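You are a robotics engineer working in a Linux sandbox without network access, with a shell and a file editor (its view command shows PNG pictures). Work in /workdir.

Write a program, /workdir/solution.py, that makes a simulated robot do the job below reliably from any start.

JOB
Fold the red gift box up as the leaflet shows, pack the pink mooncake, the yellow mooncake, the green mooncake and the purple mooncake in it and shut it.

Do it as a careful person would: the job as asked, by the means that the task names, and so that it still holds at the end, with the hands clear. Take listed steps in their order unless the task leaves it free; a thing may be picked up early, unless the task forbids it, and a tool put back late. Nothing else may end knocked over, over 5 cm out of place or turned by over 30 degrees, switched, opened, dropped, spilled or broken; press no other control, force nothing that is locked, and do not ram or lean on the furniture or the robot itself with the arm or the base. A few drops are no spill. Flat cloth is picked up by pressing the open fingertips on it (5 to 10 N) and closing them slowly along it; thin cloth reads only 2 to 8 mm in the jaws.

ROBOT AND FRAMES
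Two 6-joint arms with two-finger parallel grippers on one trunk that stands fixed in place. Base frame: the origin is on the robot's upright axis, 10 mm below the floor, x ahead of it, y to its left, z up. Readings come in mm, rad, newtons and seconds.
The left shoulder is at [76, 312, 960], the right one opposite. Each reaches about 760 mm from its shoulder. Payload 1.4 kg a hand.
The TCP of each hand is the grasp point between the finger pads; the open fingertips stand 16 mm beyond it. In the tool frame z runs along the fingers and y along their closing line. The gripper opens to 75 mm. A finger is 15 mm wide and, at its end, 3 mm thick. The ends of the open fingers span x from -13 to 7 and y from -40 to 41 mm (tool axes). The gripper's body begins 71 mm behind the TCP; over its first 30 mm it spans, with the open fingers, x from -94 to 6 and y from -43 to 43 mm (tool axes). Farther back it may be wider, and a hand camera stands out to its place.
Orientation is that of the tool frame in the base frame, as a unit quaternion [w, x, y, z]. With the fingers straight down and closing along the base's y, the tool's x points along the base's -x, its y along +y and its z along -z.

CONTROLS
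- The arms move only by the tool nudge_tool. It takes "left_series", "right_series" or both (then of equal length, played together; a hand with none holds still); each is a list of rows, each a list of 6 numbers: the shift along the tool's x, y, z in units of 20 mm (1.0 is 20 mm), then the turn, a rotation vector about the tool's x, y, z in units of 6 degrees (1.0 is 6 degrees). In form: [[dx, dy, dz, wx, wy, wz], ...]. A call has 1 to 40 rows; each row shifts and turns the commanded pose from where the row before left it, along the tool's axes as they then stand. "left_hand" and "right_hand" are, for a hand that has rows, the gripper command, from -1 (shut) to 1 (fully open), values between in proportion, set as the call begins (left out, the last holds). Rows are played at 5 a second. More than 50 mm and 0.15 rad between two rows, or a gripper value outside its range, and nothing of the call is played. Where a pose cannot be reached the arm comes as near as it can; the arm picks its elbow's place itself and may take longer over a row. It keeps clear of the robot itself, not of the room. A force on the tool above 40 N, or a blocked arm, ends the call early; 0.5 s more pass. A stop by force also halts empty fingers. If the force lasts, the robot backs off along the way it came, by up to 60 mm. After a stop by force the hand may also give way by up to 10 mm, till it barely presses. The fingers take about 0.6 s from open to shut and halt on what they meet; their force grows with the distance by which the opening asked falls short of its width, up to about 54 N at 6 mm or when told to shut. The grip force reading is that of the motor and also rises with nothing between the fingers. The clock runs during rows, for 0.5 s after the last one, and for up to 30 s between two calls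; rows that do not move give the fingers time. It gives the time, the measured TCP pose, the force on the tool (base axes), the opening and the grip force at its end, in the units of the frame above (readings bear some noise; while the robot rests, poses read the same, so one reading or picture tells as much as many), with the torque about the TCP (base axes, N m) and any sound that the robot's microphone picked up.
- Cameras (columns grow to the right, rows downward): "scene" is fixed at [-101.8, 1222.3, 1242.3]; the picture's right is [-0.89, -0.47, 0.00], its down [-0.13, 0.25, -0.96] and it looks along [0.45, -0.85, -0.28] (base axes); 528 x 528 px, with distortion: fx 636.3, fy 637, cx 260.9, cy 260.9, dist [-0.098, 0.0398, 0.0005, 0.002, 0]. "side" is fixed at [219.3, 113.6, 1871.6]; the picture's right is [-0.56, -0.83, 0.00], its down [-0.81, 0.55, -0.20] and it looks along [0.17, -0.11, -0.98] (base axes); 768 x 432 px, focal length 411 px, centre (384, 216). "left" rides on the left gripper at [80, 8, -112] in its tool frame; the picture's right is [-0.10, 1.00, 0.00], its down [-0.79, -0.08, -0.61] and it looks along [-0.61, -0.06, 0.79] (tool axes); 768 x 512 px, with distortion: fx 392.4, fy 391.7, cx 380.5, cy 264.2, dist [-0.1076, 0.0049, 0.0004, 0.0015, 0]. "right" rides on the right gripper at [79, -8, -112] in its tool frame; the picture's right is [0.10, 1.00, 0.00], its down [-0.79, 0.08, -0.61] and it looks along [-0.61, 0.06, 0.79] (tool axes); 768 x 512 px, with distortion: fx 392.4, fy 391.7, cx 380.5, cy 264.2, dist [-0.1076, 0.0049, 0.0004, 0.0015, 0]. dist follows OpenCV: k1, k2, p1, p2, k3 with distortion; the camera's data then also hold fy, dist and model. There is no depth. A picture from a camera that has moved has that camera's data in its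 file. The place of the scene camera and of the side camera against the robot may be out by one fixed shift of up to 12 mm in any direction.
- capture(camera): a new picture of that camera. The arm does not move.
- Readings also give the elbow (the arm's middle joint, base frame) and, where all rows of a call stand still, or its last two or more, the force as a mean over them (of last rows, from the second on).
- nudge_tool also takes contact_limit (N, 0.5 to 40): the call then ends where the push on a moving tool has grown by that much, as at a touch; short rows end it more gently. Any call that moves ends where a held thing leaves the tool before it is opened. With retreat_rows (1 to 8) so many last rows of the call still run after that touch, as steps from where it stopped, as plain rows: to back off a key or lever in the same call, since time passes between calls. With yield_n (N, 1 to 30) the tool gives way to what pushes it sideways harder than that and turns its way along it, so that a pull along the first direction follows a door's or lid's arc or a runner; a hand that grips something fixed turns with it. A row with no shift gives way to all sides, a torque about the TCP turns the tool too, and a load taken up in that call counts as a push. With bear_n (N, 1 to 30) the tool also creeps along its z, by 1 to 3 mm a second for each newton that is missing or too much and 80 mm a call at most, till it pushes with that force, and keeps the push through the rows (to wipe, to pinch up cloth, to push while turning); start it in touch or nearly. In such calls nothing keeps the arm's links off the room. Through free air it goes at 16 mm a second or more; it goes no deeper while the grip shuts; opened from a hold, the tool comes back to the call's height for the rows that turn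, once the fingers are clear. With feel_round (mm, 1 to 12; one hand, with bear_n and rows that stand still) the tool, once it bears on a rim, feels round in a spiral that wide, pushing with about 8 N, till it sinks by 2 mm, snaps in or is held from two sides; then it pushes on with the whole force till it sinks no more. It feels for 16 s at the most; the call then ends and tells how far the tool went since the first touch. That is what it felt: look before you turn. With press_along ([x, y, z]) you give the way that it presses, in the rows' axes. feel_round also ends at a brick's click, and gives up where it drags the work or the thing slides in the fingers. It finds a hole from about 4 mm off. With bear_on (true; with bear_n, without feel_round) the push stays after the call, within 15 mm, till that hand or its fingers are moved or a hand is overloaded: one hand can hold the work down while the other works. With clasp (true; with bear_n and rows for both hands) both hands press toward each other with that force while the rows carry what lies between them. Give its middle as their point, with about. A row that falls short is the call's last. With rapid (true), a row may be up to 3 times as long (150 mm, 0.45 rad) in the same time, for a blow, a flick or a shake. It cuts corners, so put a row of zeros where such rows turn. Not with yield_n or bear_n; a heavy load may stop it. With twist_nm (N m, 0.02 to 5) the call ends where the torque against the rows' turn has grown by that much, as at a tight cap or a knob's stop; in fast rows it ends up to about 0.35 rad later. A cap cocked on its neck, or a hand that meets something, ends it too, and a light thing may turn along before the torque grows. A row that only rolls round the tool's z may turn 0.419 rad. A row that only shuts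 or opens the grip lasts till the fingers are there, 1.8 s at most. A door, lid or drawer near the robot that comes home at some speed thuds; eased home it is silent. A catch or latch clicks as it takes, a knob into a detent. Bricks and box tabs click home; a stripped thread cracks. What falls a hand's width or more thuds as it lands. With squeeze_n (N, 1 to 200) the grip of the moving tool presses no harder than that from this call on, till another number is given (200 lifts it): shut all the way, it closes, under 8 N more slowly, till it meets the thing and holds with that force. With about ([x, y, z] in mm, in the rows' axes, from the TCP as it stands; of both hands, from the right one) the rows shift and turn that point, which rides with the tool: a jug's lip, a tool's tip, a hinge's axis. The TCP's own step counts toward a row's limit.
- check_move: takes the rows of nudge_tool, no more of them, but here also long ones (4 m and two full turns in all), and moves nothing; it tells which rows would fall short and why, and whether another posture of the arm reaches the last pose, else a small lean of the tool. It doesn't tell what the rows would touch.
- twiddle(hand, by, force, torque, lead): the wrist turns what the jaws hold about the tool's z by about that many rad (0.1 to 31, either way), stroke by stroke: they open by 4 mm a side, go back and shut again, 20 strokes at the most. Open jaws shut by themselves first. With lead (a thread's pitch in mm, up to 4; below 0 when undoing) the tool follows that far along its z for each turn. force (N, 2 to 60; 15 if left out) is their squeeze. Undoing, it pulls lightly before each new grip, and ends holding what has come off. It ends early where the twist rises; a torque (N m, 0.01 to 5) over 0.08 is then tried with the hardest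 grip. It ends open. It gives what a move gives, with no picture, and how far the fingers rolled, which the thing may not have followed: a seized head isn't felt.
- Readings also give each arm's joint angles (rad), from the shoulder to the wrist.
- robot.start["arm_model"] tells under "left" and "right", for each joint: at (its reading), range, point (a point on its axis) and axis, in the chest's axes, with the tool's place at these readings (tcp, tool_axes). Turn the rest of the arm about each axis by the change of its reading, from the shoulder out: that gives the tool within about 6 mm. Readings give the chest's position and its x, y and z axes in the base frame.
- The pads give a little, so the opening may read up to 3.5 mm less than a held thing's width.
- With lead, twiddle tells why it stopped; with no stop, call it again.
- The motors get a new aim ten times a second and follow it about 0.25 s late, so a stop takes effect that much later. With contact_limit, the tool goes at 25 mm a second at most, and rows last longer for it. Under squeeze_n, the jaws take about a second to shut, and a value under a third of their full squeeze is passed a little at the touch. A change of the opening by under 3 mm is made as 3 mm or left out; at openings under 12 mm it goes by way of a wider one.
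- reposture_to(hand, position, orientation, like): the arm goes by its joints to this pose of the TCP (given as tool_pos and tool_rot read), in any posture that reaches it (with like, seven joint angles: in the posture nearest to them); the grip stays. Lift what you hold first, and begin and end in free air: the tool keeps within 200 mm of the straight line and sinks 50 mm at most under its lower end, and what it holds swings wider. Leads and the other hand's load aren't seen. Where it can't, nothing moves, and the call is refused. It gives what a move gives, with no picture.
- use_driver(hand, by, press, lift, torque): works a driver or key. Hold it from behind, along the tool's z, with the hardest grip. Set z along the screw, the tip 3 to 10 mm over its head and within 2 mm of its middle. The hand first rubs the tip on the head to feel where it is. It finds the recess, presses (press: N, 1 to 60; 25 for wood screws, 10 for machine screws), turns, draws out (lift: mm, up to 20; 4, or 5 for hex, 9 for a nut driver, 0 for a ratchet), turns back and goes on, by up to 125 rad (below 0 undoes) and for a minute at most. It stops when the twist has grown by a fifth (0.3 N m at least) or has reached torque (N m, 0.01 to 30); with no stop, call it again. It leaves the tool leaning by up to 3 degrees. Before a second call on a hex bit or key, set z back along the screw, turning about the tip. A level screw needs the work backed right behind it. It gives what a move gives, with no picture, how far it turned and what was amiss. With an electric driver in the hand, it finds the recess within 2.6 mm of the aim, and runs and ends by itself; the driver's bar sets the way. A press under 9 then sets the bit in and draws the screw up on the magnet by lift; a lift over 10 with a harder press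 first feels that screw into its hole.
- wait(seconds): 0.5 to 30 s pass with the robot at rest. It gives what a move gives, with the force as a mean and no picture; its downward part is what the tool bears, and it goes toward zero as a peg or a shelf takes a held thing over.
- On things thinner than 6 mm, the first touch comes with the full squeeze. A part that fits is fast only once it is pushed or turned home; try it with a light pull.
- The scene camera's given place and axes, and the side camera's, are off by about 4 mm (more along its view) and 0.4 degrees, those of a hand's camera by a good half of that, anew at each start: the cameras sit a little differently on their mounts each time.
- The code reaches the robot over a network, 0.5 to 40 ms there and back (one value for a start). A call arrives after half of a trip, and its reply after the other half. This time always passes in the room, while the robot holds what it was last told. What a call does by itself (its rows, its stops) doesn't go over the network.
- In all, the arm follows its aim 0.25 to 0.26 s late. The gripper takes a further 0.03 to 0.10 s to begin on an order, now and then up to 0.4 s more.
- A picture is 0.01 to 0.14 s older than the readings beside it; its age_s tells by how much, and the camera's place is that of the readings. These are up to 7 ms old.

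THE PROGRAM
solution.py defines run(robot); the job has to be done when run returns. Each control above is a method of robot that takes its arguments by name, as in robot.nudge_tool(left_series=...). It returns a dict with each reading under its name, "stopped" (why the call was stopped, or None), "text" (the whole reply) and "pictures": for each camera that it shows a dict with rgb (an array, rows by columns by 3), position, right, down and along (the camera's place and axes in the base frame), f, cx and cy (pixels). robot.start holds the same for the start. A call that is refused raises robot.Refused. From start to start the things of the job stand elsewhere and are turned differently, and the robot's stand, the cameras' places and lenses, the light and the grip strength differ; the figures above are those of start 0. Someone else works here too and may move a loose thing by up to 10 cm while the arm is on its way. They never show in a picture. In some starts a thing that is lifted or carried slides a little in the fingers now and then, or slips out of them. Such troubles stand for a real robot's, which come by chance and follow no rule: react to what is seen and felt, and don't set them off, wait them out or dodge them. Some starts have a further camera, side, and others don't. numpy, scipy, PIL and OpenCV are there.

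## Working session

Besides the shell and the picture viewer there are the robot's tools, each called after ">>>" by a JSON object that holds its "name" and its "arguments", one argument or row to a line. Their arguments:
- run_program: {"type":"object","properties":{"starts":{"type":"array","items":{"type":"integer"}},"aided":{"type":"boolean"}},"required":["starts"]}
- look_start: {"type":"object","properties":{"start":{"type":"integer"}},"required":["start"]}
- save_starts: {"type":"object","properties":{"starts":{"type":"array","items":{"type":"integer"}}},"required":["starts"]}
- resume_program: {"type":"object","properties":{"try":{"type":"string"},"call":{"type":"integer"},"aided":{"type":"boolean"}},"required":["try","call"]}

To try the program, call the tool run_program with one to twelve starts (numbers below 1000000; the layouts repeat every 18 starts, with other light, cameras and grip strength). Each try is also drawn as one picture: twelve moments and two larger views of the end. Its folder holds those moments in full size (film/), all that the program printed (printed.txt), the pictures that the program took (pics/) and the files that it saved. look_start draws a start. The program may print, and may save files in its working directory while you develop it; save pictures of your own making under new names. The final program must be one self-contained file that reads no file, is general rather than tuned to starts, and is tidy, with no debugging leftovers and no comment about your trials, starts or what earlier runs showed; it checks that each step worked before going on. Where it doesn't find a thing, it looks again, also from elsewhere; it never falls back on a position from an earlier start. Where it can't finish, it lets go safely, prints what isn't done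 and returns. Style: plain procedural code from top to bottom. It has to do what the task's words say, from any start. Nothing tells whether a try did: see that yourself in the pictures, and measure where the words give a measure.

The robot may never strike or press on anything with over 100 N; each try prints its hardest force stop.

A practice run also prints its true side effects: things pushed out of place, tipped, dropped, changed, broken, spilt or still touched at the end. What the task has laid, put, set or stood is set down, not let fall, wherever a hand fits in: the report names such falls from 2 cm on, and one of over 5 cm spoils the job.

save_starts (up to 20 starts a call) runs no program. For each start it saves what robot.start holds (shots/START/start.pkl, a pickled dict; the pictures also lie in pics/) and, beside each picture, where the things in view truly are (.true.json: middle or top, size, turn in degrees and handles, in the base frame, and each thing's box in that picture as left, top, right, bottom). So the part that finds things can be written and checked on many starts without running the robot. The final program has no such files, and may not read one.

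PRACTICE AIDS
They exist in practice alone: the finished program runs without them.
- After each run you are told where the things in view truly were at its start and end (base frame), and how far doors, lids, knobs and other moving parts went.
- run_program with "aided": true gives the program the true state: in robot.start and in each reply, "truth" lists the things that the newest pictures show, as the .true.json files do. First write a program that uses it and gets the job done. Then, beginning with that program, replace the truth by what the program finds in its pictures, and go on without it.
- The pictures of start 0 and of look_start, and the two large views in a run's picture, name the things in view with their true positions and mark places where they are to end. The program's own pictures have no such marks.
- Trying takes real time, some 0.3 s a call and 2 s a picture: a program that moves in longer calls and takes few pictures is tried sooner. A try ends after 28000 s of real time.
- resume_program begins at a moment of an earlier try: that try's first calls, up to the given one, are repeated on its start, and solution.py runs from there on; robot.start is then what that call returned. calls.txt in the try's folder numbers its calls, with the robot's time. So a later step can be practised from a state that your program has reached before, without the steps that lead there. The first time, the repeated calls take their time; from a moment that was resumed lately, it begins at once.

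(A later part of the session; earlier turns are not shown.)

View /workdir/v/sheet.png

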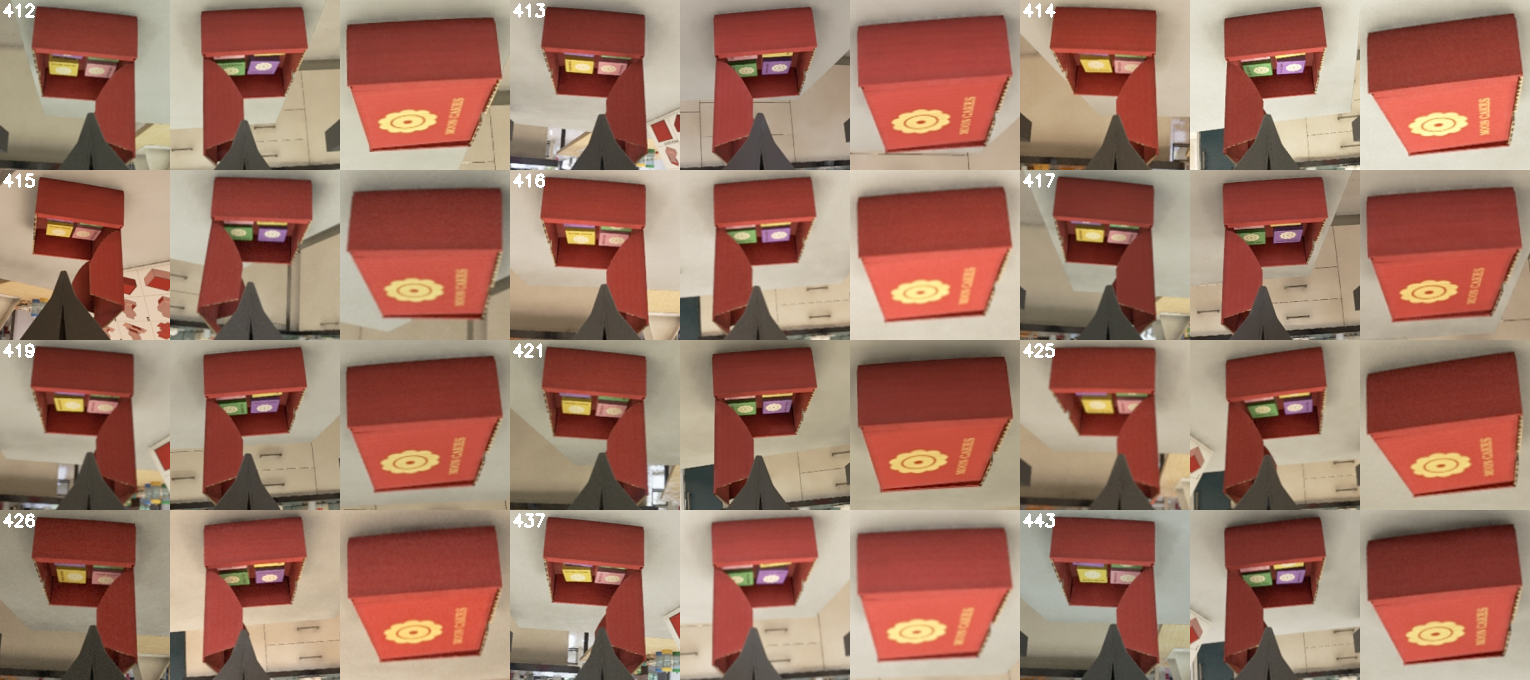

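>>> {"name": "run_program", "arguments": {
  "starts": [401,418,420,422,423,424,427,428,429,431,432,433]
}}

```text
start 401: the program ran to its end; ended at 951 s after 548 calls; force stops 0; side effects: none; picture: runs/106_start401/film.png
truly, at the start (base frame, mm): red gift box middle [434.0, -126.0, 737.0], turned 14.0 degrees; pink mooncake middle [453.0, -355.0, 748.0], turned -56.0 degrees; red gift box inside top [433.0, -122.0, 739.0], turned 14.0 degrees; yellow mooncake middle [325.0, -306.0, 748.0], turned -94.0 degrees; green mooncake middle [618.0, 198.0, 748.0], turned -134.0 degrees; purple mooncake middle [615.0, 21.0, 748.0], turned -7.0 degrees; red gift box left front ear middle [346.0, -242.0, 737.0], turned to -0.0 degrees (shut 90.0, open 0.0); red gift box left wall top middle [289.0, -162.0, 737.0], turned to 0.0 degrees (shut 90.0, open 0.0); red gift box left outer wall middle [320.0, -154.0, 737.0], turned to 0.0 degrees (shut 90.0, open 0.0); red gift box left inner wall middle [258.0, -170.0, 737.0], turned to 0.0 degrees (shut 90.0, open 0.0); red gift box front wall middle [456.0, -216.0, 737.0], turned to 0.0 degrees (shut 90.0, open 0.0); red gift box left back ear middle [302.0, -64.0, 737.0], turned to 0.0 degrees (shut 90.0, open 0.0); red gift box back wall middle [412.0, -36.0, 737.0], turned to -0.0 degrees (shut 90.0, open 0.0); red gift box right front ear middle [566.0, -188.0, 737.0], turned to -0.0 degrees (shut 90.0, open 0.0); red gift box tuck flap middle [369.0, 138.0, 737.0], turned to -0.0 degrees (shut 90.0, open 0.0); red gift box left lid wing middle [294.0, 31.0, 737.0], turned to 0.0 degrees (shut 90.0, open 0.0)
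truly, at the end (base frame, mm): red gift box middle [409.0, 17.0, 737.0], turned -90.0 degrees; red gift box left wall top middle [410.0, 102.0, 796.0], turned to 82.5 degrees (shut 90.0, open 0.0); red gift box left outer wall middle [410.0, 105.0, 767.0], turned to 89.6 degrees (shut 90.0, open 0.0); red gift box left inner wall middle [410.0, 98.0, 768.0], turned to 96.7 degrees (shut 90.0, open 0.0); red gift box left lid wing middle [409.0, 91.0, 772.0], turned to 97.6 degrees (shut 90.0, open 0.0); red gift box right wall top middle [409.0, -68.0, 796.0], turned to 80.4 degrees (shut 90.0, open 0.0); red gift box right outer wall middle [409.0, -72.0, 767.0], turned to 89.6 degrees (shut 90.0, open 0.0); red gift box right inner wall middle [409.0, -64.0, 768.0], turned to 98.8 degrees (shut 90.0, open 0.0)
truly, parts that move: red gift box left front ear turns from 90 (shut) to 0 (open) degrees: -0 at the start, -0 to 154.1 on the way, 89.6 at the end; red gift box left wall top turns from 90 (shut) to 0 (open) degrees: 0 at the start, 0 to 98 on the way, 82.5 at the end; red gift box left outer wall turns from 90 (shut) to 0 (open) degrees: 0 at the start, -0.1 to 91.1 on the way, 89.6 at the end; red gift box left inner wall turns from 90 (shut) to 0 (open) degrees: 0 at the start, 0 to 109.6 on the way, 96.7 at the end; red gift box front wall turns from 90 (shut) to 0 (open) degrees: 0 at the start, 0 to 126.8 on the way, 89.1 at the end; red gift box left back ear turns from 90 (shut) to 0 (open) degrees: 0 at the start, -48.6 to 136 on the way, 89.6 at the end; red gift box back wall turns from 90 (shut) to 0 (open) degrees: -0 at the start, -0 to 154.1 on the way, 91.3 at the end; red gift box right front ear turns from 90 (shut) to 0 (open) degrees: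 -0 at the start, -0 to 153.5 on the way, 89.6 at the end
The box is folded, packed and shut.

start 418: the program ran to its end; ended at 859 s after 507 calls; force stops 0; side effects: none; picture: runs/106_start418/film.png
truly, at the start (base frame, mm): red gift box middle [421.0, 64.0, 748.0], turned -78.0 degrees; pink mooncake middle [597.0, -219.0, 758.0], turned -142.0 degrees; red gift box inside top [425.0, 65.0, 749.0], turned -78.0 degrees; yellow mooncake middle [491.0, -309.0, 758.0], turned -46.0 degrees; green mooncake middle [519.0, 353.0, 758.0], turned 104.0 degrees; purple mooncake middle [690.0, 253.0, 758.0], turned 15.0 degrees; red gift box left outer wall middle [396.0, 179.0, 748.0], turned to 0.0 degrees (shut 90.0, open 0.0); red gift box left front ear middle [308.0, 155.0, 748.0], turned to -0.0 degrees (shut 90.0, open 0.0); red gift box left wall top middle [390.0, 210.0, 748.0], turned to 0.0 degrees (shut 90.0, open 0.0); red gift box left inner wall middle [383.0, 242.0, 748.0], turned to 0.0 degrees (shut 90.0, open 0.0); red gift box right front ear middle [356.0, -66.0, 748.0], turned to -0.0 degrees (shut 90.0, open 0.0); red gift box front wall middle [331.0, 44.0, 748.0], turned to 0.0 degrees (shut 90.0, open 0.0); red gift box left back ear middle [487.0, 194.0, 748.0], turned to 0.0 degrees (shut 90.0, open 0.0); red gift box right inner wall middle [460.0, -114.0, 748.0], turned to 0.0 degrees (shut 90.0, open 0.0); red gift box right wall top middle [453.0, -82.0, 748.0], turned to 0.0 degrees (shut 90.0, open 0.0); red gift box right outer wall middle [446.0, -51.0, 748.0], turned to 0.0 degrees (shut 90.0, open 0.0)
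truly, at the end (base frame, mm): red gift box middle [424.0, 22.0, 748.0], turned -88.0 degrees; red gift box left wall top middle [420.0, 108.0, 806.0], turned to 80.0 degrees (shut 90.0, open 0.0); red gift box left outer wall middle [420.0, 111.0, 777.0], turned to 89.6 degrees (shut 90.0, open 0.0); red gift box left inner wall middle [420.0, 104.0, 778.0], turned to 99.1 degrees (shut 90.0, open 0.0)
truly, parts that move: red gift box left outer wall turns from 90 (shut) to 0 (open) degrees: 0 at the start, 0 to 90.6 on the way, 89.6 at the end; red gift box left front ear turns from 90 (shut) to 0 (open) degrees: -0 at the start, -0 to 152.6 on the way, 89.6 at the end; red gift box left wall top turns from 90 (shut) to 0 (open) degrees: 0 at the start, 0 to 98.1 on the way, 80 at the end; red gift box left inner wall turns from 90 (shut) to 0 (open) degrees: 0 at the start, 0 to 109 on the way, 99.1 at the end; red gift box right front ear turns from 90 (shut) to 0 (open) degrees: -0 at the start, -0 to 152.2 on the way, 89.6 at the end; red gift box front wall turns from 90 (shut) to 0 (open) degrees: 0 at the start, 0 to 126.3 on the way, 89.1 at the end; red gift box left back ear turns from 90 (shut) to 0 (open) degrees: 0 at the start, -32.8 to 139.1 on the way, 89.6 at the end; red gift box right inner wall turns from 90 (shut) to 0 (open) degrees: 0 at the start, 0 to 109.6 on the way, 98.7 at the end
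The box is folded, packed and shut.

start 420: the program ran to its end; ended at 843 s after 495 calls; force stops 0; side effects: none; picture: runs/106_start420/film.png
truly, at the start (base frame, mm): red gift box middle [415.0, -82.0, 742.0], turned -81.0 degrees; pink mooncake middle [655.0, -297.0, 753.0], turned 113.0 degrees; red gift box inside top [419.0, -81.0, 744.0], turned -81.0 degrees; yellow mooncake middle [468.0, -390.0, 753.0], turned 42.0 degrees; green mooncake middle [372.0, 247.0, 753.0], turned 126.0 degrees; purple mooncake middle [613.0, 218.0, 753.0], turned -167.0 degrees; red gift box left inner wall middle [386.0, 97.0, 742.0], turned to 0.0 degrees (shut 90.0, open 0.0); red gift box left wall top middle [391.0, 66.0, 742.0], turned to 0.0 degrees (shut 90.0, open 0.0); red gift box left front ear middle [306.0, 15.0, 742.0], turned to -0.0 degrees (shut 90.0, open 0.0); red gift box left outer wall middle [396.0, 34.0, 742.0], turned to 0.0 degrees (shut 90.0, open 0.0); red gift box front wall middle [323.0, -97.0, 742.0], turned to 0.0 degrees (shut 90.0, open 0.0); red gift box right front ear middle [343.0, -209.0, 742.0], turned to -0.0 degrees (shut 90.0, open 0.0); red gift box left back ear middle [487.0, 45.0, 742.0], turned to 0.0 degrees (shut 90.0, open 0.0); red gift box right outer wall middle [434.0, -198.0, 742.0], turned to 0.0 degrees (shut 90.0, open 0.0); red gift box right wall top middle [439.0, -230.0, 742.0], turned to 0.0 degrees (shut 90.0, open 0.0); red gift box right inner wall middle [444.0, -261.0, 742.0], turned to 0.0 degrees (shut 90.0, open 0.0)
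truly, at the end (base frame, mm): red gift box middle [396.0, 8.0, 742.0], turned -89.0 degrees; red gift box left wall top middle [395.0, 94.0, 801.0], turned to 85.7 degrees (shut 90.0, open 0.0); red gift box left outer wall middle [394.0, 97.0, 772.0], turned to 89.5 degrees (shut 90.0, open 0.0); red gift box right wall top middle [397.0, -77.0, 801.0], turned to 83.4 degrees (shut 90.0, open 0.0); red gift box left inner wall middle [395.0, 90.0, 772.0], turned to 93.6 degrees (shut 90.0, open 0.0); red gift box right outer wall middle [397.0, -80.0, 772.0], turned to 89.6 degrees (shut 90.0, open 0.0); red gift box right inner wall middle [397.0, -73.0, 773.0], turned to 95.8 degrees (shut 90.0, open 0.0); red gift box right lid wing middle [396.0, -66.0, 777.0], turned to 96.9 degrees (shut 90.0, open 0.0)
truly, parts that move: red gift box left inner wall turns from 90 (shut) to 0 (open) degrees: 0 at the start, 0 to 109.9 on the way, 93.6 at the end; red gift box left wall top turns from 90 (shut) to 0 (open) degrees: 0 at the start, 0 to 97.8 on the way, 85.7 at the end; red gift box left front ear turns from 90 (shut) to 0 (open) degrees: -0 at the start, -0 to 156.2 on the way, 89.6 at the end; red gift box left outer wall turns from 90 (shut) to 0 (open) degrees: 0 at the start, -0.1 to 90.8 on the way, 89.5 at the end; red gift box front wall turns from 90 (shut) to 0 (open) degrees: 0 at the start, 0 to 127.4 on the way, 89.1 at the end; red gift box right front ear turns from 90 (shut) to 0 (open) degrees: -0 at the start, -0 to 154.3 on the way, 89.6 at the end; red gift box left back ear turns from 90 (shut) to 0 (open) degrees: 0 at the start, -52 to 135.6 on the way, 89.6 at the end; red gift box right outer wall turns from 90 (shut) to 0 (open)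 degrees: 0 at the start, 0 to 90.5 on the way, 89.6 at the end
The box is folded, packed and shut.

start 422: the program ran to its end; ended at 894 s after 528 calls; force stops 0; side effects: none; picture: runs/106_start422/film.png
truly, at the start (base frame, mm): red gift box middle [445.0, -82.0, 732.0], turned -70.0 degrees; pink mooncake middle [639.0, -233.0, 742.0], turned -145.0 degrees; red gift box inside top [449.0, -80.0, 733.0], turned -70.0 degrees; yellow mooncake middle [546.0, -392.0, 742.0], turned 51.0 degrees; green mooncake middle [669.0, 116.0, 742.0], turned -87.0 degrees; purple mooncake middle [622.0, 226.0, 742.0], turned -11.0 degrees; red gift box front wall middle [358.0, -113.0, 732.0], turned to 0.0 degrees (shut 90.0, open 0.0); red gift box right front ear middle [397.0, -220.0, 732.0], turned to -0.0 degrees (shut 90.0, open 0.0); red gift box left front ear middle [321.0, -6.0, 732.0], turned to -0.0 degrees (shut 90.0, open 0.0); red gift box right outer wall middle [485.0, -192.0, 732.0], turned to 0.0 degrees (shut 90.0, open 0.0); red gift box right wall top middle [496.0, -223.0, 732.0], turned to 0.0 degrees (shut 90.0, open 0.0); red gift box left outer wall middle [405.0, 29.0, 732.0], turned to 0.0 degrees (shut 90.0, open 0.0); red gift box right inner wall middle [507.0, -253.0, 732.0], turned to 0.0 degrees (shut 90.0, open 0.0); red gift box left wall top middle [395.0, 59.0, 732.0], turned to 0.0 degrees (shut 90.0, open 0.0); red gift box back wall middle [533.0, -50.0, 732.0], turned to -0.0 degrees (shut 90.0, open 0.0); red gift box left inner wall middle [384.0, 89.0, 732.0], turned to 0.0 degrees (shut 90.0, open 0.0)
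truly, at the end (base frame, mm): red gift box middle [400.0, 9.0, 732.0], turned -86.0 degrees; red gift box left wall top middle [393.0, 94.0, 790.0], turned to 80.8 degrees (shut 90.0, open 0.0); red gift box left outer wall middle [393.0, 97.0, 761.0], turned to 89.6 degrees (shut 90.0, open 0.0); red gift box left inner wall middle [393.0, 90.0, 762.0], turned to 98.4 degrees (shut 90.0, open 0.0); red gift box right wall top middle [406.0, -76.0, 790.0], turned to 80.3 degrees (shut 90.0, open 0.0); red gift box left lid wing middle [393.0, 83.0, 766.0], turned to 96.9 degrees (shut 90.0, open 0.0); red gift box right outer wall middle [406.0, -80.0, 761.0], turned to 89.6 degrees (shut 90.0, open 0.0)
truly, parts that move: red gift box front wall turns from 90 (shut) to 0 (open) degrees: 0 at the start, 0 to 126.9 on the way, 89.1 at the end; red gift box right front ear turns from 90 (shut) to 0 (open) degrees: -0 at the start, -0 to 155.4 on the way, 89.6 at the end; red gift box left front ear turns from 90 (shut) to 0 (open) degrees: -0 at the start, -0 to 155.9 on the way, 89.6 at the end; red gift box right outer wall turns from 90 (shut) to 0 (open) degrees: 0 at the start, 0 to 90.6 on the way, 89.6 at the end; red gift box right wall top turns from 90 (shut) to 0 (open) degrees: 0 at the start, 0 to 99 on the way, 80.3 at the end; red gift box left outer wall turns from 90 (shut) to 0 (open) degrees: 0 at the start, -0.1 to 91.1 on the way, 89.6 at the end; red gift box right inner wall turns from 90 (shut) to 0 (open) degrees: 0 at the start, 0 to 109.8 on the way, 98.9 at the end; red gift box left wall top turns from 90 (shut) to 0 (open) degrees: 0 at the start, 0 to 98.5 on the way, 80.8 at the end
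The box is folded, packed and shut.

start 423: the program ran to its end; ended at 850 s after 499 calls; force stops 0; side effects: none; picture: runs/106_start423/film.png
truly, at the start (base frame, mm): red gift box middle [432.0, -23.0, 749.0], turned -123.0 degrees; pink mooncake middle [413.0, -262.0, 760.0], turned 157.0 degrees; red gift box inside top [436.0, -25.0, 751.0], turned -123.0 degrees; yellow mooncake middle [530.0, -316.0, 760.0], turned -65.0 degrees; green mooncake middle [608.0, 242.0, 760.0], turned 5.0 degrees; purple mooncake middle [535.0, 264.0, 760.0], turned -173.0 degrees; red gift box right wall top middle [351.0, -149.0, 749.0], turned to 0.0 degrees (shut 90.0, open 0.0); red gift box right inner wall middle [334.0, -176.0, 749.0], turned to 0.0 degrees (shut 90.0, open 0.0); red gift box right outer wall middle [369.0, -122.0, 749.0], turned to 0.0 degrees (shut 90.0, open 0.0); red gift box right front ear middle [294.0, -69.0, 749.0], turned to -0.0 degrees (shut 90.0, open 0.0); red gift box right back ear middle [448.0, -168.0, 749.0], turned to 0.0 degrees (shut 90.0, open 0.0); red gift box front wall middle [354.0, 27.0, 749.0], turned to 0.0 degrees (shut 90.0, open 0.0); red gift box back wall middle [511.0, -74.0, 749.0], turned to -0.0 degrees (shut 90.0, open 0.0); red gift box right lid wing middle [536.0, -207.0, 749.0], turned to 0.0 degrees (shut 90.0, open 0.0); red gift box left front ear middle [416.0, 122.0, 749.0], turned to -0.0 degrees (shut 90.0, open 0.0); red gift box left outer wall middle [496.0, 76.0, 749.0], turned to 0.0 degrees (shut 90.0, open 0.0)
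truly, at the end (base frame, mm): red gift box middle [403.0, 6.0, 749.0], turned -86.0 degrees; red gift box left wall top middle [397.0, 91.0, 808.0], turned to 80.5 degrees (shut 90.0, open 0.0); red gift box right wall top middle [410.0, -79.0, 808.0], turned to 82.8 degrees (shut 90.0, open 0.0); red gift box left outer wall middle [397.0, 95.0, 779.0], turned to 89.6 degrees (shut 90.0, open 0.0); red gift box left inner wall middle [397.0, 88.0, 780.0], turned to 98.7 degrees (shut 90.0, open 0.0); red gift box right outer wall middle [410.0, -82.0, 779.0], turned to 89.6 degrees (shut 90.0, open 0.0); red gift box right inner wall middle [409.0, -75.0, 780.0], turned to 96.5 degrees (shut 90.0, open 0.0); red gift box right lid wing middle [408.0, -68.0, 784.0], turned to 96.9 degrees (shut 90.0, open 0.0)
truly, parts that move: red gift box right wall top turns from 90 (shut) to 0 (open) degrees: 0 at the start, 0 to 98.1 on the way, 82.8 at the end; red gift box right inner wall turns from 90 (shut) to 0 (open) degrees: 0 at the start, 0 to 109.5 on the way, 96.5 at the end; red gift box right outer wall turns from 90 (shut) to 0 (open) degrees: 0 at the start, 0 to 90.5 on the way, 89.6 at the end; red gift box right front ear turns from 90 (shut) to 0 (open) degrees: -0 at the start, -0 to 153.7 on the way, 89.6 at the end; red gift box right back ear turns from 90 (shut) to 0 (open) degrees: 0 at the start, -45.6 to 138.8 on the way, 89.6 at the end; red gift box front wall turns from 90 (shut) to 0 (open) degrees: 0 at the start, 0 to 126.9 on the way, 89.2 at the end; red gift box back wall turns from 90 (shut) to 0 (open) degrees: -0 at the start, -0 to 153.2 on the way, 91.2 at the end; red gift box right lid wing turns from 90 (shut) to 0 (open) degrees: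 0 at the start, 0 to 172 on the way, 96.9 at the end
The box is folded, packed and shut.

start 424: the program ran to its end; ended at 867 s after 500 calls; force stops 0; side effects: none; picture: runs/106_start424/film.png
truly, at the start (base frame, mm): red gift box middle [369.0, -25.0, 743.0], turned -121.0 degrees; pink mooncake middle [447.0, -441.0, 754.0], turned 140.0 degrees; red gift box inside top [372.0, -27.0, 745.0], turned -121.0 degrees; yellow mooncake middle [213.0, -436.0, 754.0], turned -173.0 degrees; green mooncake middle [454.0, 228.0, 754.0], turned -88.0 degrees; purple mooncake middle [603.0, 117.0, 754.0], turned -36.0 degrees; red gift box right inner wall middle [275.0, -180.0, 743.0], turned to 0.0 degrees (shut 90.0, open 0.0); red gift box right wall top middle [291.0, -153.0, 743.0], turned to 0.0 degrees (shut 90.0, open 0.0); red gift box right back ear middle [388.0, -170.0, 743.0], turned to 0.0 degrees (shut 90.0, open 0.0); red gift box right outer wall middle [308.0, -125.0, 743.0], turned to 0.0 degrees (shut 90.0, open 0.0); red gift box front wall middle [290.0, 23.0, 743.0], turned to 0.0 degrees (shut 90.0, open 0.0); red gift box right lid wing middle [477.0, -206.0, 743.0], turned to 0.0 degrees (shut 90.0, open 0.0); red gift box left front ear middle [349.0, 120.0, 743.0], turned to -0.0 degrees (shut 90.0, open 0.0); red gift box right front ear middle [231.0, -74.0, 743.0], turned to -0.0 degrees (shut 90.0, open 0.0); red gift box back wall middle [448.0, -73.0, 743.0], turned to -0.0 degrees (shut 90.0, open 0.0); red gift box left outer wall middle [430.0, 75.0, 743.0], turned to 0.0 degrees (shut 90.0, open 0.0)
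truly, at the end (base frame, mm): red gift box middle [413.0, 9.0, 743.0], turned -92.0 degrees; red gift box left wall top middle [416.0, 94.0, 802.0], turned to 80.2 degrees (shut 90.0, open 0.0); red gift box right wall top middle [410.0, -76.0, 802.0], turned to 80.8 degrees (shut 90.0, open 0.0); red gift box left outer wall middle [416.0, 97.0, 773.0], turned to 89.6 degrees (shut 90.0, open 0.0); red gift box left inner wall middle [416.0, 90.0, 774.0], turned to 99.0 degrees (shut 90.0, open 0.0); red gift box right outer wall middle [410.0, -80.0, 773.0], turned to 89.6 degrees (shut 90.0, open 0.0); red gift box right inner wall middle [410.0, -73.0, 774.0], turned to 98.4 degrees (shut 90.0, open 0.0)
truly, parts that move: red gift box right inner wall turns from 90 (shut) to 0 (open) degrees: 0 at the start, 0 to 109.7 on the way, 98.4 at the end; red gift box right wall top turns from 90 (shut) to 0 (open) degrees: 0 at the start, 0 to 98.2 on the way, 80.8 at the end; red gift box right back ear turns from 90 (shut) to 0 (open) degrees: 0 at the start, -46.9 to 139.3 on the way, 89.6 at the end; red gift box right outer wall turns from 90 (shut) to 0 (open) degrees: 0 at the start, 0 to 90.6 on the way, 89.6 at the end; red gift box front wall turns from 90 (shut) to 0 (open) degrees: 0 at the start, 0 to 126.9 on the way, 89.1 at the end; red gift box right lid wing turns from 90 (shut) to 0 (open) degrees: 0 at the start, 0 to 172 on the way, 97.5 at the end; red gift box left front ear turns from 90 (shut) to 0 (open) degrees: -0 at the start, -0 to 151.1 on the way, 89.6 at the end; red gift box right front ear turns from 90 (shut) to 0 (open) degrees: -0 at the start, -0 to 154 on the way, 89.6 at the end
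The box is folded, packed and shut.

start 427: the program ran to its end; ended at 885 s after 524 calls; force stops 0; side effects: none; picture: runs/106_start427/film.png
truly, at the start (base frame, mm): red gift box middle [436.0, -150.0, 747.0], turned -105.0 degrees; pink mooncake middle [391.0, -436.0, 758.0], turned -80.0 degrees; red gift box inside top [440.0, -151.0, 749.0], turned -105.0 degrees; yellow mooncake middle [538.0, -384.0, 758.0], turned -133.0 degrees; green mooncake middle [672.0, 8.0, 758.0], turned 6.0 degrees; purple mooncake middle [402.0, 122.0, 758.0], turned 22.0 degrees; red gift box right front ear middle [318.0, -236.0, 747.0], turned to -0.0 degrees (shut 90.0, open 0.0); red gift box right wall top middle [397.0, -295.0, 747.0], turned to 0.0 degrees (shut 90.0, open 0.0); red gift box right outer wall middle [406.0, -264.0, 747.0], turned to 0.0 degrees (shut 90.0, open 0.0); red gift box right inner wall middle [389.0, -325.0, 747.0], turned to 0.0 degrees (shut 90.0, open 0.0); red gift box front wall middle [347.0, -126.0, 747.0], turned to 0.0 degrees (shut 90.0, open 0.0); red gift box right back ear middle [495.0, -283.0, 747.0], turned to 0.0 degrees (shut 90.0, open 0.0); red gift box back wall middle [526.0, -174.0, 747.0], turned to -0.0 degrees (shut 90.0, open 0.0); red gift box left front ear middle [377.0, -17.0, 747.0], turned to -0.0 degrees (shut 90.0, open 0.0); red gift box left outer wall middle [467.0, -37.0, 747.0], turned to 0.0 degrees (shut 90.0, open 0.0); red gift box right lid wing middle [591.0, -293.0, 747.0], turned to 0.0 degrees (shut 90.0, open 0.0)
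truly, at the end (base frame, mm): red gift box middle [397.0, 4.0, 747.0], turned -89.0 degrees; red gift box left wall top middle [396.0, 89.0, 806.0], turned to 83.7 degrees (shut 90.0, open 0.0); red gift box right wall top middle [399.0, -82.0, 806.0], turned to 83.7 degrees (shut 90.0, open 0.0); red gift box left outer wall middle [396.0, 92.0, 777.0], turned to 89.6 degrees (shut 90.0, open 0.0); red gift box left inner wall middle [396.0, 85.0, 778.0], turned to 95.5 degrees (shut 90.0, open 0.0); red gift box right outer wall middle [399.0, -85.0, 777.0], turned to 89.6 degrees (shut 90.0, open 0.0); red gift box right inner wall middle [398.0, -78.0, 778.0], turned to 95.6 degrees (shut 90.0, open 0.0); red gift box right lid wing middle [398.0, -71.0, 782.0], turned to 97.3 degrees (shut 90.0, open 0.0)
truly, parts that move: red gift box right front ear turns from 90 (shut) to 0 (open) degrees: -0 at the start, -0 to 155.6 on the way, 89.6 at the end; red gift box right wall top turns from 90 (shut) to 0 (open) degrees: 0 at the start, 0 to 98.2 on the way, 83.7 at the end; red gift box right outer wall turns from 90 (shut) to 0 (open) degrees: 0 at the start, 0 to 90.6 on the way, 89.6 at the end; red gift box right inner wall turns from 90 (shut) to 0 (open) degrees: 0 at the start, 0 to 110 on the way, 95.6 at the end; red gift box front wall turns from 90 (shut) to 0 (open) degrees: 0 at the start, 0 to 126.6 on the way, 89.1 at the end; red gift box right back ear turns from 90 (shut) to 0 (open) degrees: 0 at the start, -50.3 to 137.3 on the way, 89.6 at the end; red gift box back wall turns from 90 (shut) to 0 (open) degrees: -0 at the start, -0 to 154.7 on the way, 91.3 at the end; red gift box left front ear turns from 90 (shut) to 0 (open) degrees: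 -0 at the start, -0 to 155 on the way, 89.6 at the end
Trouble: the pink mooncake slipped out of the fingers
The box is folded, packed and shut.

start 428: the program ran to its end; ended at 944 s after 555 calls; force stops 0; side effects: none; picture: runs/106_start428/film.png
truly, at the start (base frame, mm): red gift box middle [362.0, -106.0, 747.0], turned -130.0 degrees; pink mooncake middle [478.0, -470.0, 758.0], turned 40.0 degrees; red gift box inside top [365.0, -109.0, 749.0], turned -130.0 degrees; yellow mooncake middle [574.0, -379.0, 758.0], turned -66.0 degrees; green mooncake middle [573.0, 190.0, 758.0], turned 16.0 degrees; purple mooncake middle [694.0, 225.0, 758.0], turned 127.0 degrees; red gift box right back ear middle [360.0, -252.0, 747.0], turned to 0.0 degrees (shut 90.0, open 0.0); red gift box right outer wall middle [287.0, -197.0, 747.0], turned to 0.0 degrees (shut 90.0, open 0.0); red gift box right wall top middle [266.0, -222.0, 747.0], turned to 0.0 degrees (shut 90.0, open 0.0); red gift box right inner wall middle [246.0, -246.0, 747.0], turned to 0.0 degrees (shut 90.0, open 0.0); red gift box back wall middle [434.0, -166.0, 747.0], turned to -0.0 degrees (shut 90.0, open 0.0); red gift box right front ear middle [219.0, -135.0, 747.0], turned to -0.0 degrees (shut 90.0, open 0.0); red gift box right lid wing middle [442.0, -301.0, 747.0], turned to 0.0 degrees (shut 90.0, open 0.0); red gift box front wall middle [290.0, -47.0, 747.0], turned to 0.0 degrees (shut 90.0, open 0.0); red gift box lid middle [504.0, -224.0, 747.0], turned to -0.0 degrees (shut 90.0, open 0.0); red gift box left back ear middle [505.0, -77.0, 747.0], turned to 0.0 degrees (shut 90.0, open 0.0)
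truly, at the end (base frame, mm): red gift box middle [402.0, 7.0, 747.0], turned -88.0 degrees; red gift box left wall top middle [399.0, 92.0, 805.0], turned to 85.0 degrees (shut 90.0, open 0.0); red gift box left outer wall middle [399.0, 95.0, 776.0], turned to 89.5 degrees (shut 90.0, open 0.0); red gift box right wall top middle [404.0, -78.0, 806.0], turned to 80.7 degrees (shut 90.0, open 0.0); red gift box left inner wall middle [399.0, 88.0, 777.0], turned to 94.3 degrees (shut 90.0, open 0.0); red gift box right outer wall middle [405.0, -82.0, 776.0], turned to 89.6 degrees (shut 90.0, open 0.0); red gift box right inner wall middle [404.0, -75.0, 778.0], turned to 98.5 degrees (shut 90.0, open 0.0)
truly, parts that move: red gift box right back ear turns from 90 (shut) to 0 (open) degrees: 0 at the start, -46.7 to 139.4 on the way, 89.6 at the end; red gift box right outer wall turns from 90 (shut) to 0 (open) degrees: 0 at the start, 0 to 90.6 on the way, 89.6 at the end; red gift box right wall top turns from 90 (shut) to 0 (open) degrees: 0 at the start, 0 to 98.2 on the way, 80.7 at the end; red gift box right inner wall turns from 90 (shut) to 0 (open) degrees: 0 at the start, 0 to 109.7 on the way, 98.5 at the end; red gift box back wall turns from 90 (shut) to 0 (open) degrees: -0 at the start, -0.1 to 153.5 on the way, 91.3 at the end; red gift box right front ear turns from 90 (shut) to 0 (open) degrees: -0 at the start, -0 to 154 on the way, 89.6 at the end; red gift box right lid wing turns from 90 (shut) to 0 (open) degrees: 0 at the start, 0 to 172 on the way, 96.8 at the end; red gift box front wall turns from 90 (shut) to 0 (open) degrees: 0 at the start, 0 to 127.4 on the way, 89.1 at the end
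Trouble: the green mooncake slipped out of the fingers
The box is folded, packed and shut.

start 429: the program ran to its end; ended at 879 s after 494 calls; force stops 0; side effects: none; picture: runs/106_start429/film.png
truly, at the start (base frame, mm): red gift box middle [399.0, -73.0, 746.0], turned -108.0 degrees; pink mooncake middle [511.0, -329.0, 756.0], turned -73.0 degrees; red gift box inside top [403.0, -75.0, 747.0], turned -108.0 degrees; yellow mooncake middle [417.0, -377.0, 756.0], turned 32.0 degrees; green mooncake middle [412.0, 222.0, 756.0], turned -31.0 degrees; purple mooncake middle [582.0, 131.0, 756.0], turned -31.0 degrees; red gift box left front ear middle [348.0, 63.0, 746.0], turned to -0.0 degrees (shut 90.0, open 0.0); red gift box front wall middle [311.0, -44.0, 746.0], turned to 0.0 degrees (shut 90.0, open 0.0); red gift box left outer wall middle [436.0, 38.0, 746.0], turned to 0.0 degrees (shut 90.0, open 0.0); red gift box left wall top middle [446.0, 69.0, 746.0], turned to 0.0 degrees (shut 90.0, open 0.0); red gift box left inner wall middle [457.0, 99.0, 746.0], turned to 0.0 degrees (shut 90.0, open 0.0); red gift box right front ear middle [276.0, -152.0, 746.0], turned to -0.0 degrees (shut 90.0, open 0.0); red gift box right outer wall middle [362.0, -185.0, 746.0], turned to 0.0 degrees (shut 90.0, open 0.0); red gift box left back ear middle [522.0, 5.0, 746.0], turned to 0.0 degrees (shut 90.0, open 0.0); red gift box back wall middle [487.0, -103.0, 746.0], turned to -0.0 degrees (shut 90.0, open 0.0); red gift box right wall top middle [351.0, -215.0, 746.0], turned to 0.0 degrees (shut 90.0, open 0.0)
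truly, at the end (base frame, mm): red gift box middle [410.0, -2.0, 746.0], turned -92.0 degrees; red gift box right wall top middle [406.0, -87.0, 804.0], turned to 82.7 degrees (shut 90.0, open 0.0); red gift box left wall top middle [413.0, 83.0, 804.0], turned to 80.9 degrees (shut 90.0, open 0.0); red gift box right outer wall middle [406.0, -90.0, 775.0], turned to 89.6 degrees (shut 90.0, open 0.0); red gift box left outer wall middle [413.0, 86.0, 775.0], turned to 89.6 degrees (shut 90.0, open 0.0); red gift box right inner wall middle [407.0, -83.0, 776.0], turned to 96.5 degrees (shut 90.0, open 0.0); red gift box left inner wall middle [413.0, 79.0, 776.0], turned to 98.3 degrees (shut 90.0, open 0.0); red gift box right lid wing middle [406.0, -76.0, 780.0], turned to 98.5 degrees (shut 90.0, open 0.0)
truly, parts that move: red gift box left front ear turns from 90 (shut) to 0 (open) degrees: -0 at the start, -0 to 150.2 on the way, 89.6 at the end; red gift box front wall turns from 90 (shut) to 0 (open) degrees: 0 at the start, 0 to 127.6 on the way, 89.1 at the end; red gift box left outer wall turns from 90 (shut) to 0 (open) degrees: 0 at the start, 0 to 90.8 on the way, 89.6 at the end; red gift box left wall top turns from 90 (shut) to 0 (open) degrees: 0 at the start, 0 to 98.2 on the way, 80.9 at the end; red gift box left inner wall turns from 90 (shut) to 0 (open) degrees: 0 at the start, 0 to 108.9 on the way, 98.3 at the end; red gift box right front ear turns from 90 (shut) to 0 (open) degrees: -0 at the start, -0 to 151.9 on the way, 89.6 at the end; red gift box right outer wall turns from 90 (shut) to 0 (open) degrees: 0 at the start, 0 to 90.5 on the way, 89.6 at the end; red gift box left back ear turns from 90 (shut) to 0 (open) degrees: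 0 at the start, -54.3 to 138.7 on the way, 89.6 at the end
The box is folded, packed and shut.

start 431: the program ran to its end; ended at 908 s after 527 calls; force stops 0; side effects: none; picture: runs/106_start431/film.png
truly, at the start (base frame, mm): red gift box middle [437.0, -249.0, 747.0], turned 15.0 degrees; pink mooncake middle [225.0, -467.0, 758.0], turned -168.0 degrees; red gift box inside top [436.0, -245.0, 749.0], turned 15.0 degrees; yellow mooncake middle [454.0, -611.0, 758.0], turned -156.0 degrees; green mooncake middle [553.0, -28.0, 758.0], turned 101.0 degrees; purple mooncake middle [574.0, 69.0, 758.0], turned 143.0 degrees; red gift box left inner wall middle [261.0, -295.0, 747.0], turned to 0.0 degrees (shut 90.0, open 0.0); red gift box left wall top middle [292.0, -287.0, 747.0], turned to 0.0 degrees (shut 90.0, open 0.0); red gift box left outer wall middle [324.0, -279.0, 747.0], turned to 0.0 degrees (shut 90.0, open 0.0); red gift box left front ear middle [351.0, -367.0, 747.0], turned to -0.0 degrees (shut 90.0, open 0.0); red gift box left back ear middle [304.0, -189.0, 747.0], turned to 0.0 degrees (shut 90.0, open 0.0); red gift box front wall middle [461.0, -339.0, 747.0], turned to 0.0 degrees (shut 90.0, open 0.0); red gift box left lid wing middle [295.0, -94.0, 747.0], turned to 0.0 degrees (shut 90.0, open 0.0); red gift box back wall middle [414.0, -159.0, 747.0], turned to -0.0 degrees (shut 90.0, open 0.0); red gift box lid middle [391.0, -71.0, 747.0], turned to 0.0 degrees (shut 90.0, open 0.0); red gift box tuck flap middle [368.0, 14.0, 747.0], turned to -0.0 degrees (shut 90.0, open 0.0)
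truly, at the end (base frame, mm): red gift box middle [398.0, -15.0, 747.0], turned -94.0 degrees; red gift box right wall top middle [392.0, -100.0, 806.0], turned to 80.5 degrees (shut 90.0, open 0.0); red gift box right outer wall middle [392.0, -103.0, 777.0], turned to 89.6 degrees (shut 90.0, open 0.0); red gift box right inner wall middle [392.0, -96.0, 778.0], turned to 98.7 degrees (shut 90.0, open 0.0); red gift box left wall top middle [404.0, 70.0, 806.0], turned to 81.0 degrees (shut 90.0, open 0.0); red gift box left outer wall middle [404.0, 73.0, 777.0], turned to 89.6 degrees (shut 90.0, open 0.0); red gift box left inner wall middle [404.0, 66.0, 778.0], turned to 98.2 degrees (shut 90.0, open 0.0)
truly, parts that move: red gift box left inner wall turns from 90 (shut) to 0 (open) degrees: 0 at the start, 0 to 109.3 on the way, 98.2 at the end; red gift box left wall top turns from 90 (shut) to 0 (open) degrees: 0 at the start, 0 to 97.8 on the way, 81 at the end; red gift box left outer wall turns from 90 (shut) to 0 (open) degrees: 0 at the start, -0.1 to 90.5 on the way, 89.6 at the end; red gift box left front ear turns from 90 (shut) to 0 (open) degrees: -0 at the start, -0 to 149.1 on the way, 89.6 at the end; red gift box left back ear turns from 90 (shut) to 0 (open) degrees: 0 at the start, -52.7 to 138.5 on the way, 89.6 at the end; red gift box front wall turns from 90 (shut) to 0 (open) degrees: 0 at the start, 0 to 127.3 on the way, 89.1 at the end; red gift box left lid wing turns from 90 (shut) to 0 (open) degrees: 0 at the start, 0 to 172 on the way, 96.9 at the end; red gift box back wall turns from 90 (shut) to 0 (open) degrees: -0 at the start, -0 to 155.3 on the way, 91.3 at the end
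The box is folded, packed and shut.

start 432: the program ran to its end; ended at 868 s after 508 calls; force stops 0; side effects: none; picture: runs/106_start432/film.png
truly, at the start (base frame, mm): red gift box middle [467.0, 12.0, 750.0], turned -39.0 degrees; pink mooncake middle [532.0, -319.0, 761.0], turned -118.0 degrees; red gift box inside top [469.0, 15.0, 752.0], turned -39.0 degrees; yellow mooncake middle [694.0, -177.0, 761.0], turned 18.0 degrees; green mooncake middle [547.0, 448.0, 761.0], turned 84.0 degrees; purple mooncake middle [439.0, 315.0, 761.0], turned 92.0 degrees; red gift box left inner wall middle [326.0, 127.0, 750.0], turned to 0.0 degrees (shut 90.0, open 0.0); red gift box left wall top middle [351.0, 107.0, 750.0], turned to 0.0 degrees (shut 90.0, open 0.0); red gift box front wall middle [408.0, -60.0, 750.0], turned to 0.0 degrees (shut 90.0, open 0.0); red gift box left back ear middle [437.0, 155.0, 750.0], turned to 0.0 degrees (shut 90.0, open 0.0); red gift box left front ear middle [321.0, 13.0, 750.0], turned to -0.0 degrees (shut 90.0, open 0.0); red gift box left outer wall middle [376.0, 86.0, 750.0], turned to 0.0 degrees (shut 90.0, open 0.0); red gift box left lid wing middle [509.0, 218.0, 750.0], turned to 0.0 degrees (shut 90.0, open 0.0); red gift box right front ear middle [496.0, -131.0, 750.0], turned to -0.0 degrees (shut 90.0, open 0.0); red gift box back wall middle [526.0, 84.0, 750.0], turned to -0.0 degrees (shut 90.0, open 0.0); red gift box right outer wall middle [557.0, -63.0, 750.0], turned to 0.0 degrees (shut 90.0, open 0.0)
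truly, at the end (base frame, mm): red gift box middle [394.0, 8.0, 750.0], turned -90.0 degrees; red gift box left wall top middle [394.0, 93.0, 809.0], turned to 81.6 degrees (shut 90.0, open 0.0); red gift box left outer wall middle [394.0, 97.0, 779.0], turned to 89.6 degrees (shut 90.0, open 0.0); red gift box right wall top middle [394.0, -77.0, 809.0], turned to 80.2 degrees (shut 90.0, open 0.0); red gift box left inner wall middle [394.0, 90.0, 781.0], turned to 97.6 degrees (shut 90.0, open 0.0); red gift box right outer wall middle [394.0, -80.0, 779.0], turned to 89.6 degrees (shut 90.0, open 0.0); red gift box right inner wall middle [394.0, -73.0, 781.0], turned to 98.9 degrees (shut 90.0, open 0.0)
truly, parts that move: red gift box left inner wall turns from 90 (shut) to 0 (open) degrees: 0 at the start, 0 to 109.8 on the way, 97.6 at the end; red gift box left wall top turns from 90 (shut) to 0 (open) degrees: 0 at the start, 0 to 98.1 on the way, 81.6 at the end; red gift box front wall turns from 90 (shut) to 0 (open) degrees: 0 at the start, 0 to 127.3 on the way, 89.1 at the end; red gift box left back ear turns from 90 (shut) to 0 (open) degrees: 0 at the start, -49.4 to 138 on the way, 89.6 at the end; red gift box left front ear turns from 90 (shut) to 0 (open) degrees: -0 at the start, -0 to 153.3 on the way, 89.6 at the end; red gift box left outer wall turns from 90 (shut) to 0 (open) degrees: 0 at the start, -0.1 to 90.6 on the way, 89.6 at the end; red gift box left lid wing turns from 90 (shut) to 0 (open) degrees: 0 at the start, 0 to 172 on the way, 96.9 at the end; red gift box right front ear turns from 90 (shut) to 0 (open) degrees: -0 at the start, -0 to 153.4 on the way, 89.6 at the end
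The box is folded, packed and shut.

start 433: the program ran to its end; ended at 914 s after 514 calls; force stops 0; side effects: none; picture: runs/106_start433/film.png
truly, at the start (base frame, mm): red gift box middle [333.0, -282.0, 732.0], turned -99.0 degrees; pink mooncake middle [238.0, -540.0, 742.0], turned 10.0 degrees; red gift box inside top [337.0, -283.0, 733.0], turned -99.0 degrees; yellow mooncake middle [509.0, -553.0, 742.0], turned 121.0 degrees; green mooncake middle [643.0, -143.0, 742.0], turned 172.0 degrees; purple mooncake middle [448.0, -28.0, 742.0], turned -154.0 degrees; red gift box front wall middle [242.0, -268.0, 732.0], turned to 0.0 degrees (shut 90.0, open 0.0); red gift box right front ear middle [226.0, -380.0, 732.0], turned to -0.0 degrees (shut 90.0, open 0.0); red gift box right outer wall middle [316.0, -398.0, 732.0], turned to 0.0 degrees (shut 90.0, open 0.0); red gift box right wall top middle [311.0, -430.0, 732.0], turned to 0.0 degrees (shut 90.0, open 0.0); red gift box left front ear middle [260.0, -156.0, 732.0], turned to -0.0 degrees (shut 90.0, open 0.0); red gift box left outer wall middle [351.0, -166.0, 732.0], turned to 0.0 degrees (shut 90.0, open 0.0); red gift box right inner wall middle [306.0, -462.0, 732.0], turned to 0.0 degrees (shut 90.0, open 0.0); red gift box back wall middle [425.0, -296.0, 732.0], turned to -0.0 degrees (shut 90.0, open 0.0); red gift box right back ear middle [407.0, -408.0, 732.0], turned to 0.0 degrees (shut 90.0, open 0.0); red gift box left wall top middle [356.0, -134.0, 732.0], turned to 0.0 degrees (shut 90.0, open 0.0)
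truly, at the end (base frame, mm): red gift box middle [446.0, -136.0, 732.0], turned -97.0 degrees; red gift box right wall top middle [436.0, -221.0, 790.0], turned to 86.4 degrees (shut 90.0, open 0.0); red gift box right outer wall middle [436.0, -224.0, 761.0], turned to 89.5 degrees (shut 90.0, open 0.0); red gift box right inner wall middle [436.0, -217.0, 761.0], turned to 92.9 degrees (shut 90.0, open 0.0); red gift box right lid wing middle [437.0, -210.0, 766.0], turned to 96.3 degrees (shut 90.0, open 0.0); red gift box front wall middle [382.0, -129.0, 760.0], turned to 89.5 degrees (shut 90.0, open 0.0); red gift box tuck flap middle [385.0, -129.0, 760.0], turned to 88.2 degrees (shut 90.0, open 0.0); red gift box lid middle [447.0, -136.0, 787.0], turned to 91.3 degrees (shut 90.0, open 0.0)
truly, parts that move: red gift box front wall turns from 90 (shut) to 0 (open) degrees: 0 at the start, 0 to 127.3 on the way, 89.5 at the end; red gift box right front ear turns from 90 (shut) to 0 (open) degrees: -0 at the start, -0 to 152.1 on the way, 89.6 at the end; red gift box right outer wall turns from 90 (shut) to 0 (open) degrees: 0 at the start, -0.1 to 90.7 on the way, 89.5 at the end; red gift box right wall top turns from 90 (shut) to 0 (open) degrees: 0 at the start, 0 to 98.9 on the way, 86.4 at the end; red gift box left front ear turns from 90 (shut) to 0 (open) degrees: -0 at the start, -0 to 153.7 on the way, 89.6 at the end; red gift box left outer wall turns from 90 (shut) to 0 (open) degrees: 0 at the start, 0 to 90.6 on the way, 89.6 at the end; red gift box right inner wall turns from 90 (shut) to 0 (open) degrees: 0 at the start, 0 to 109.2 on the way, 92.9 at the end; red gift box back wall turns from 90 (shut) to 0 (open) degrees: -0 at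 the start, -0 to 148.4 on the way, 90.8 at the end
The box is folded, packed and shut.
```

```bash
cd /workdir && python3 sheet.py 106; cmp solution.py final_105.py && echo same; wc -l solution.py; ls -la v/sheet.png; cat sheet.py
```

```text
same
1857 solution.py
-rw-r--r-- 1 agent agent 1431233 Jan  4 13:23 v/sheet.png
import sys,glob,cv2,numpy as np
rows=[]
for d in sorted(glob.glob(f'runs/{sys.argv[1]}*')):
    k=lambda f:int(f.split('/')[-1].split('_')[0])
    Lf,Rf=(sorted(glob.glob(d+f'/pics/*_{h}.png'),key=k) for h in('left','right'));t=[]
    for f in (Lf[-2],Rf[-2],Rf[-1]):
        im=cv2.imread(f);r=im.astype(float);m=np.uint8((r[...,2]-r[...,:2].max(-1))/(r[...,2]+25)>.3);m=cv2.morphologyEx(m,cv2.MORPH_OPEN,np.ones((5,5)))
        n,l,st,c=cv2.connectedComponentsWithStats(m);i=1+st[1:,4].argmax();x,y,w,h=st[i,:4];s=int(max(w,h)*1.1)
        t.append(cv2.resize(cv2.getRectSubPix(im,(s,s),(x+w/2,y+h/2)),(170,170),interpolation=cv2.INTER_AREA))
    t=np.hstack(t);t=np.uint8(255*(t/255)**.7);cv2.putText(t,d.split('start')[1],(2,16),0,.55,(255,255,255),2);rows.append(t)
while len(rows)%3: rows.append(rows[0]*0)
cv2.imwrite('v/sheet.png',np.vstack([np.hstack(rows[i:i+3]) for i in range(0,len(rows),3)]))
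```

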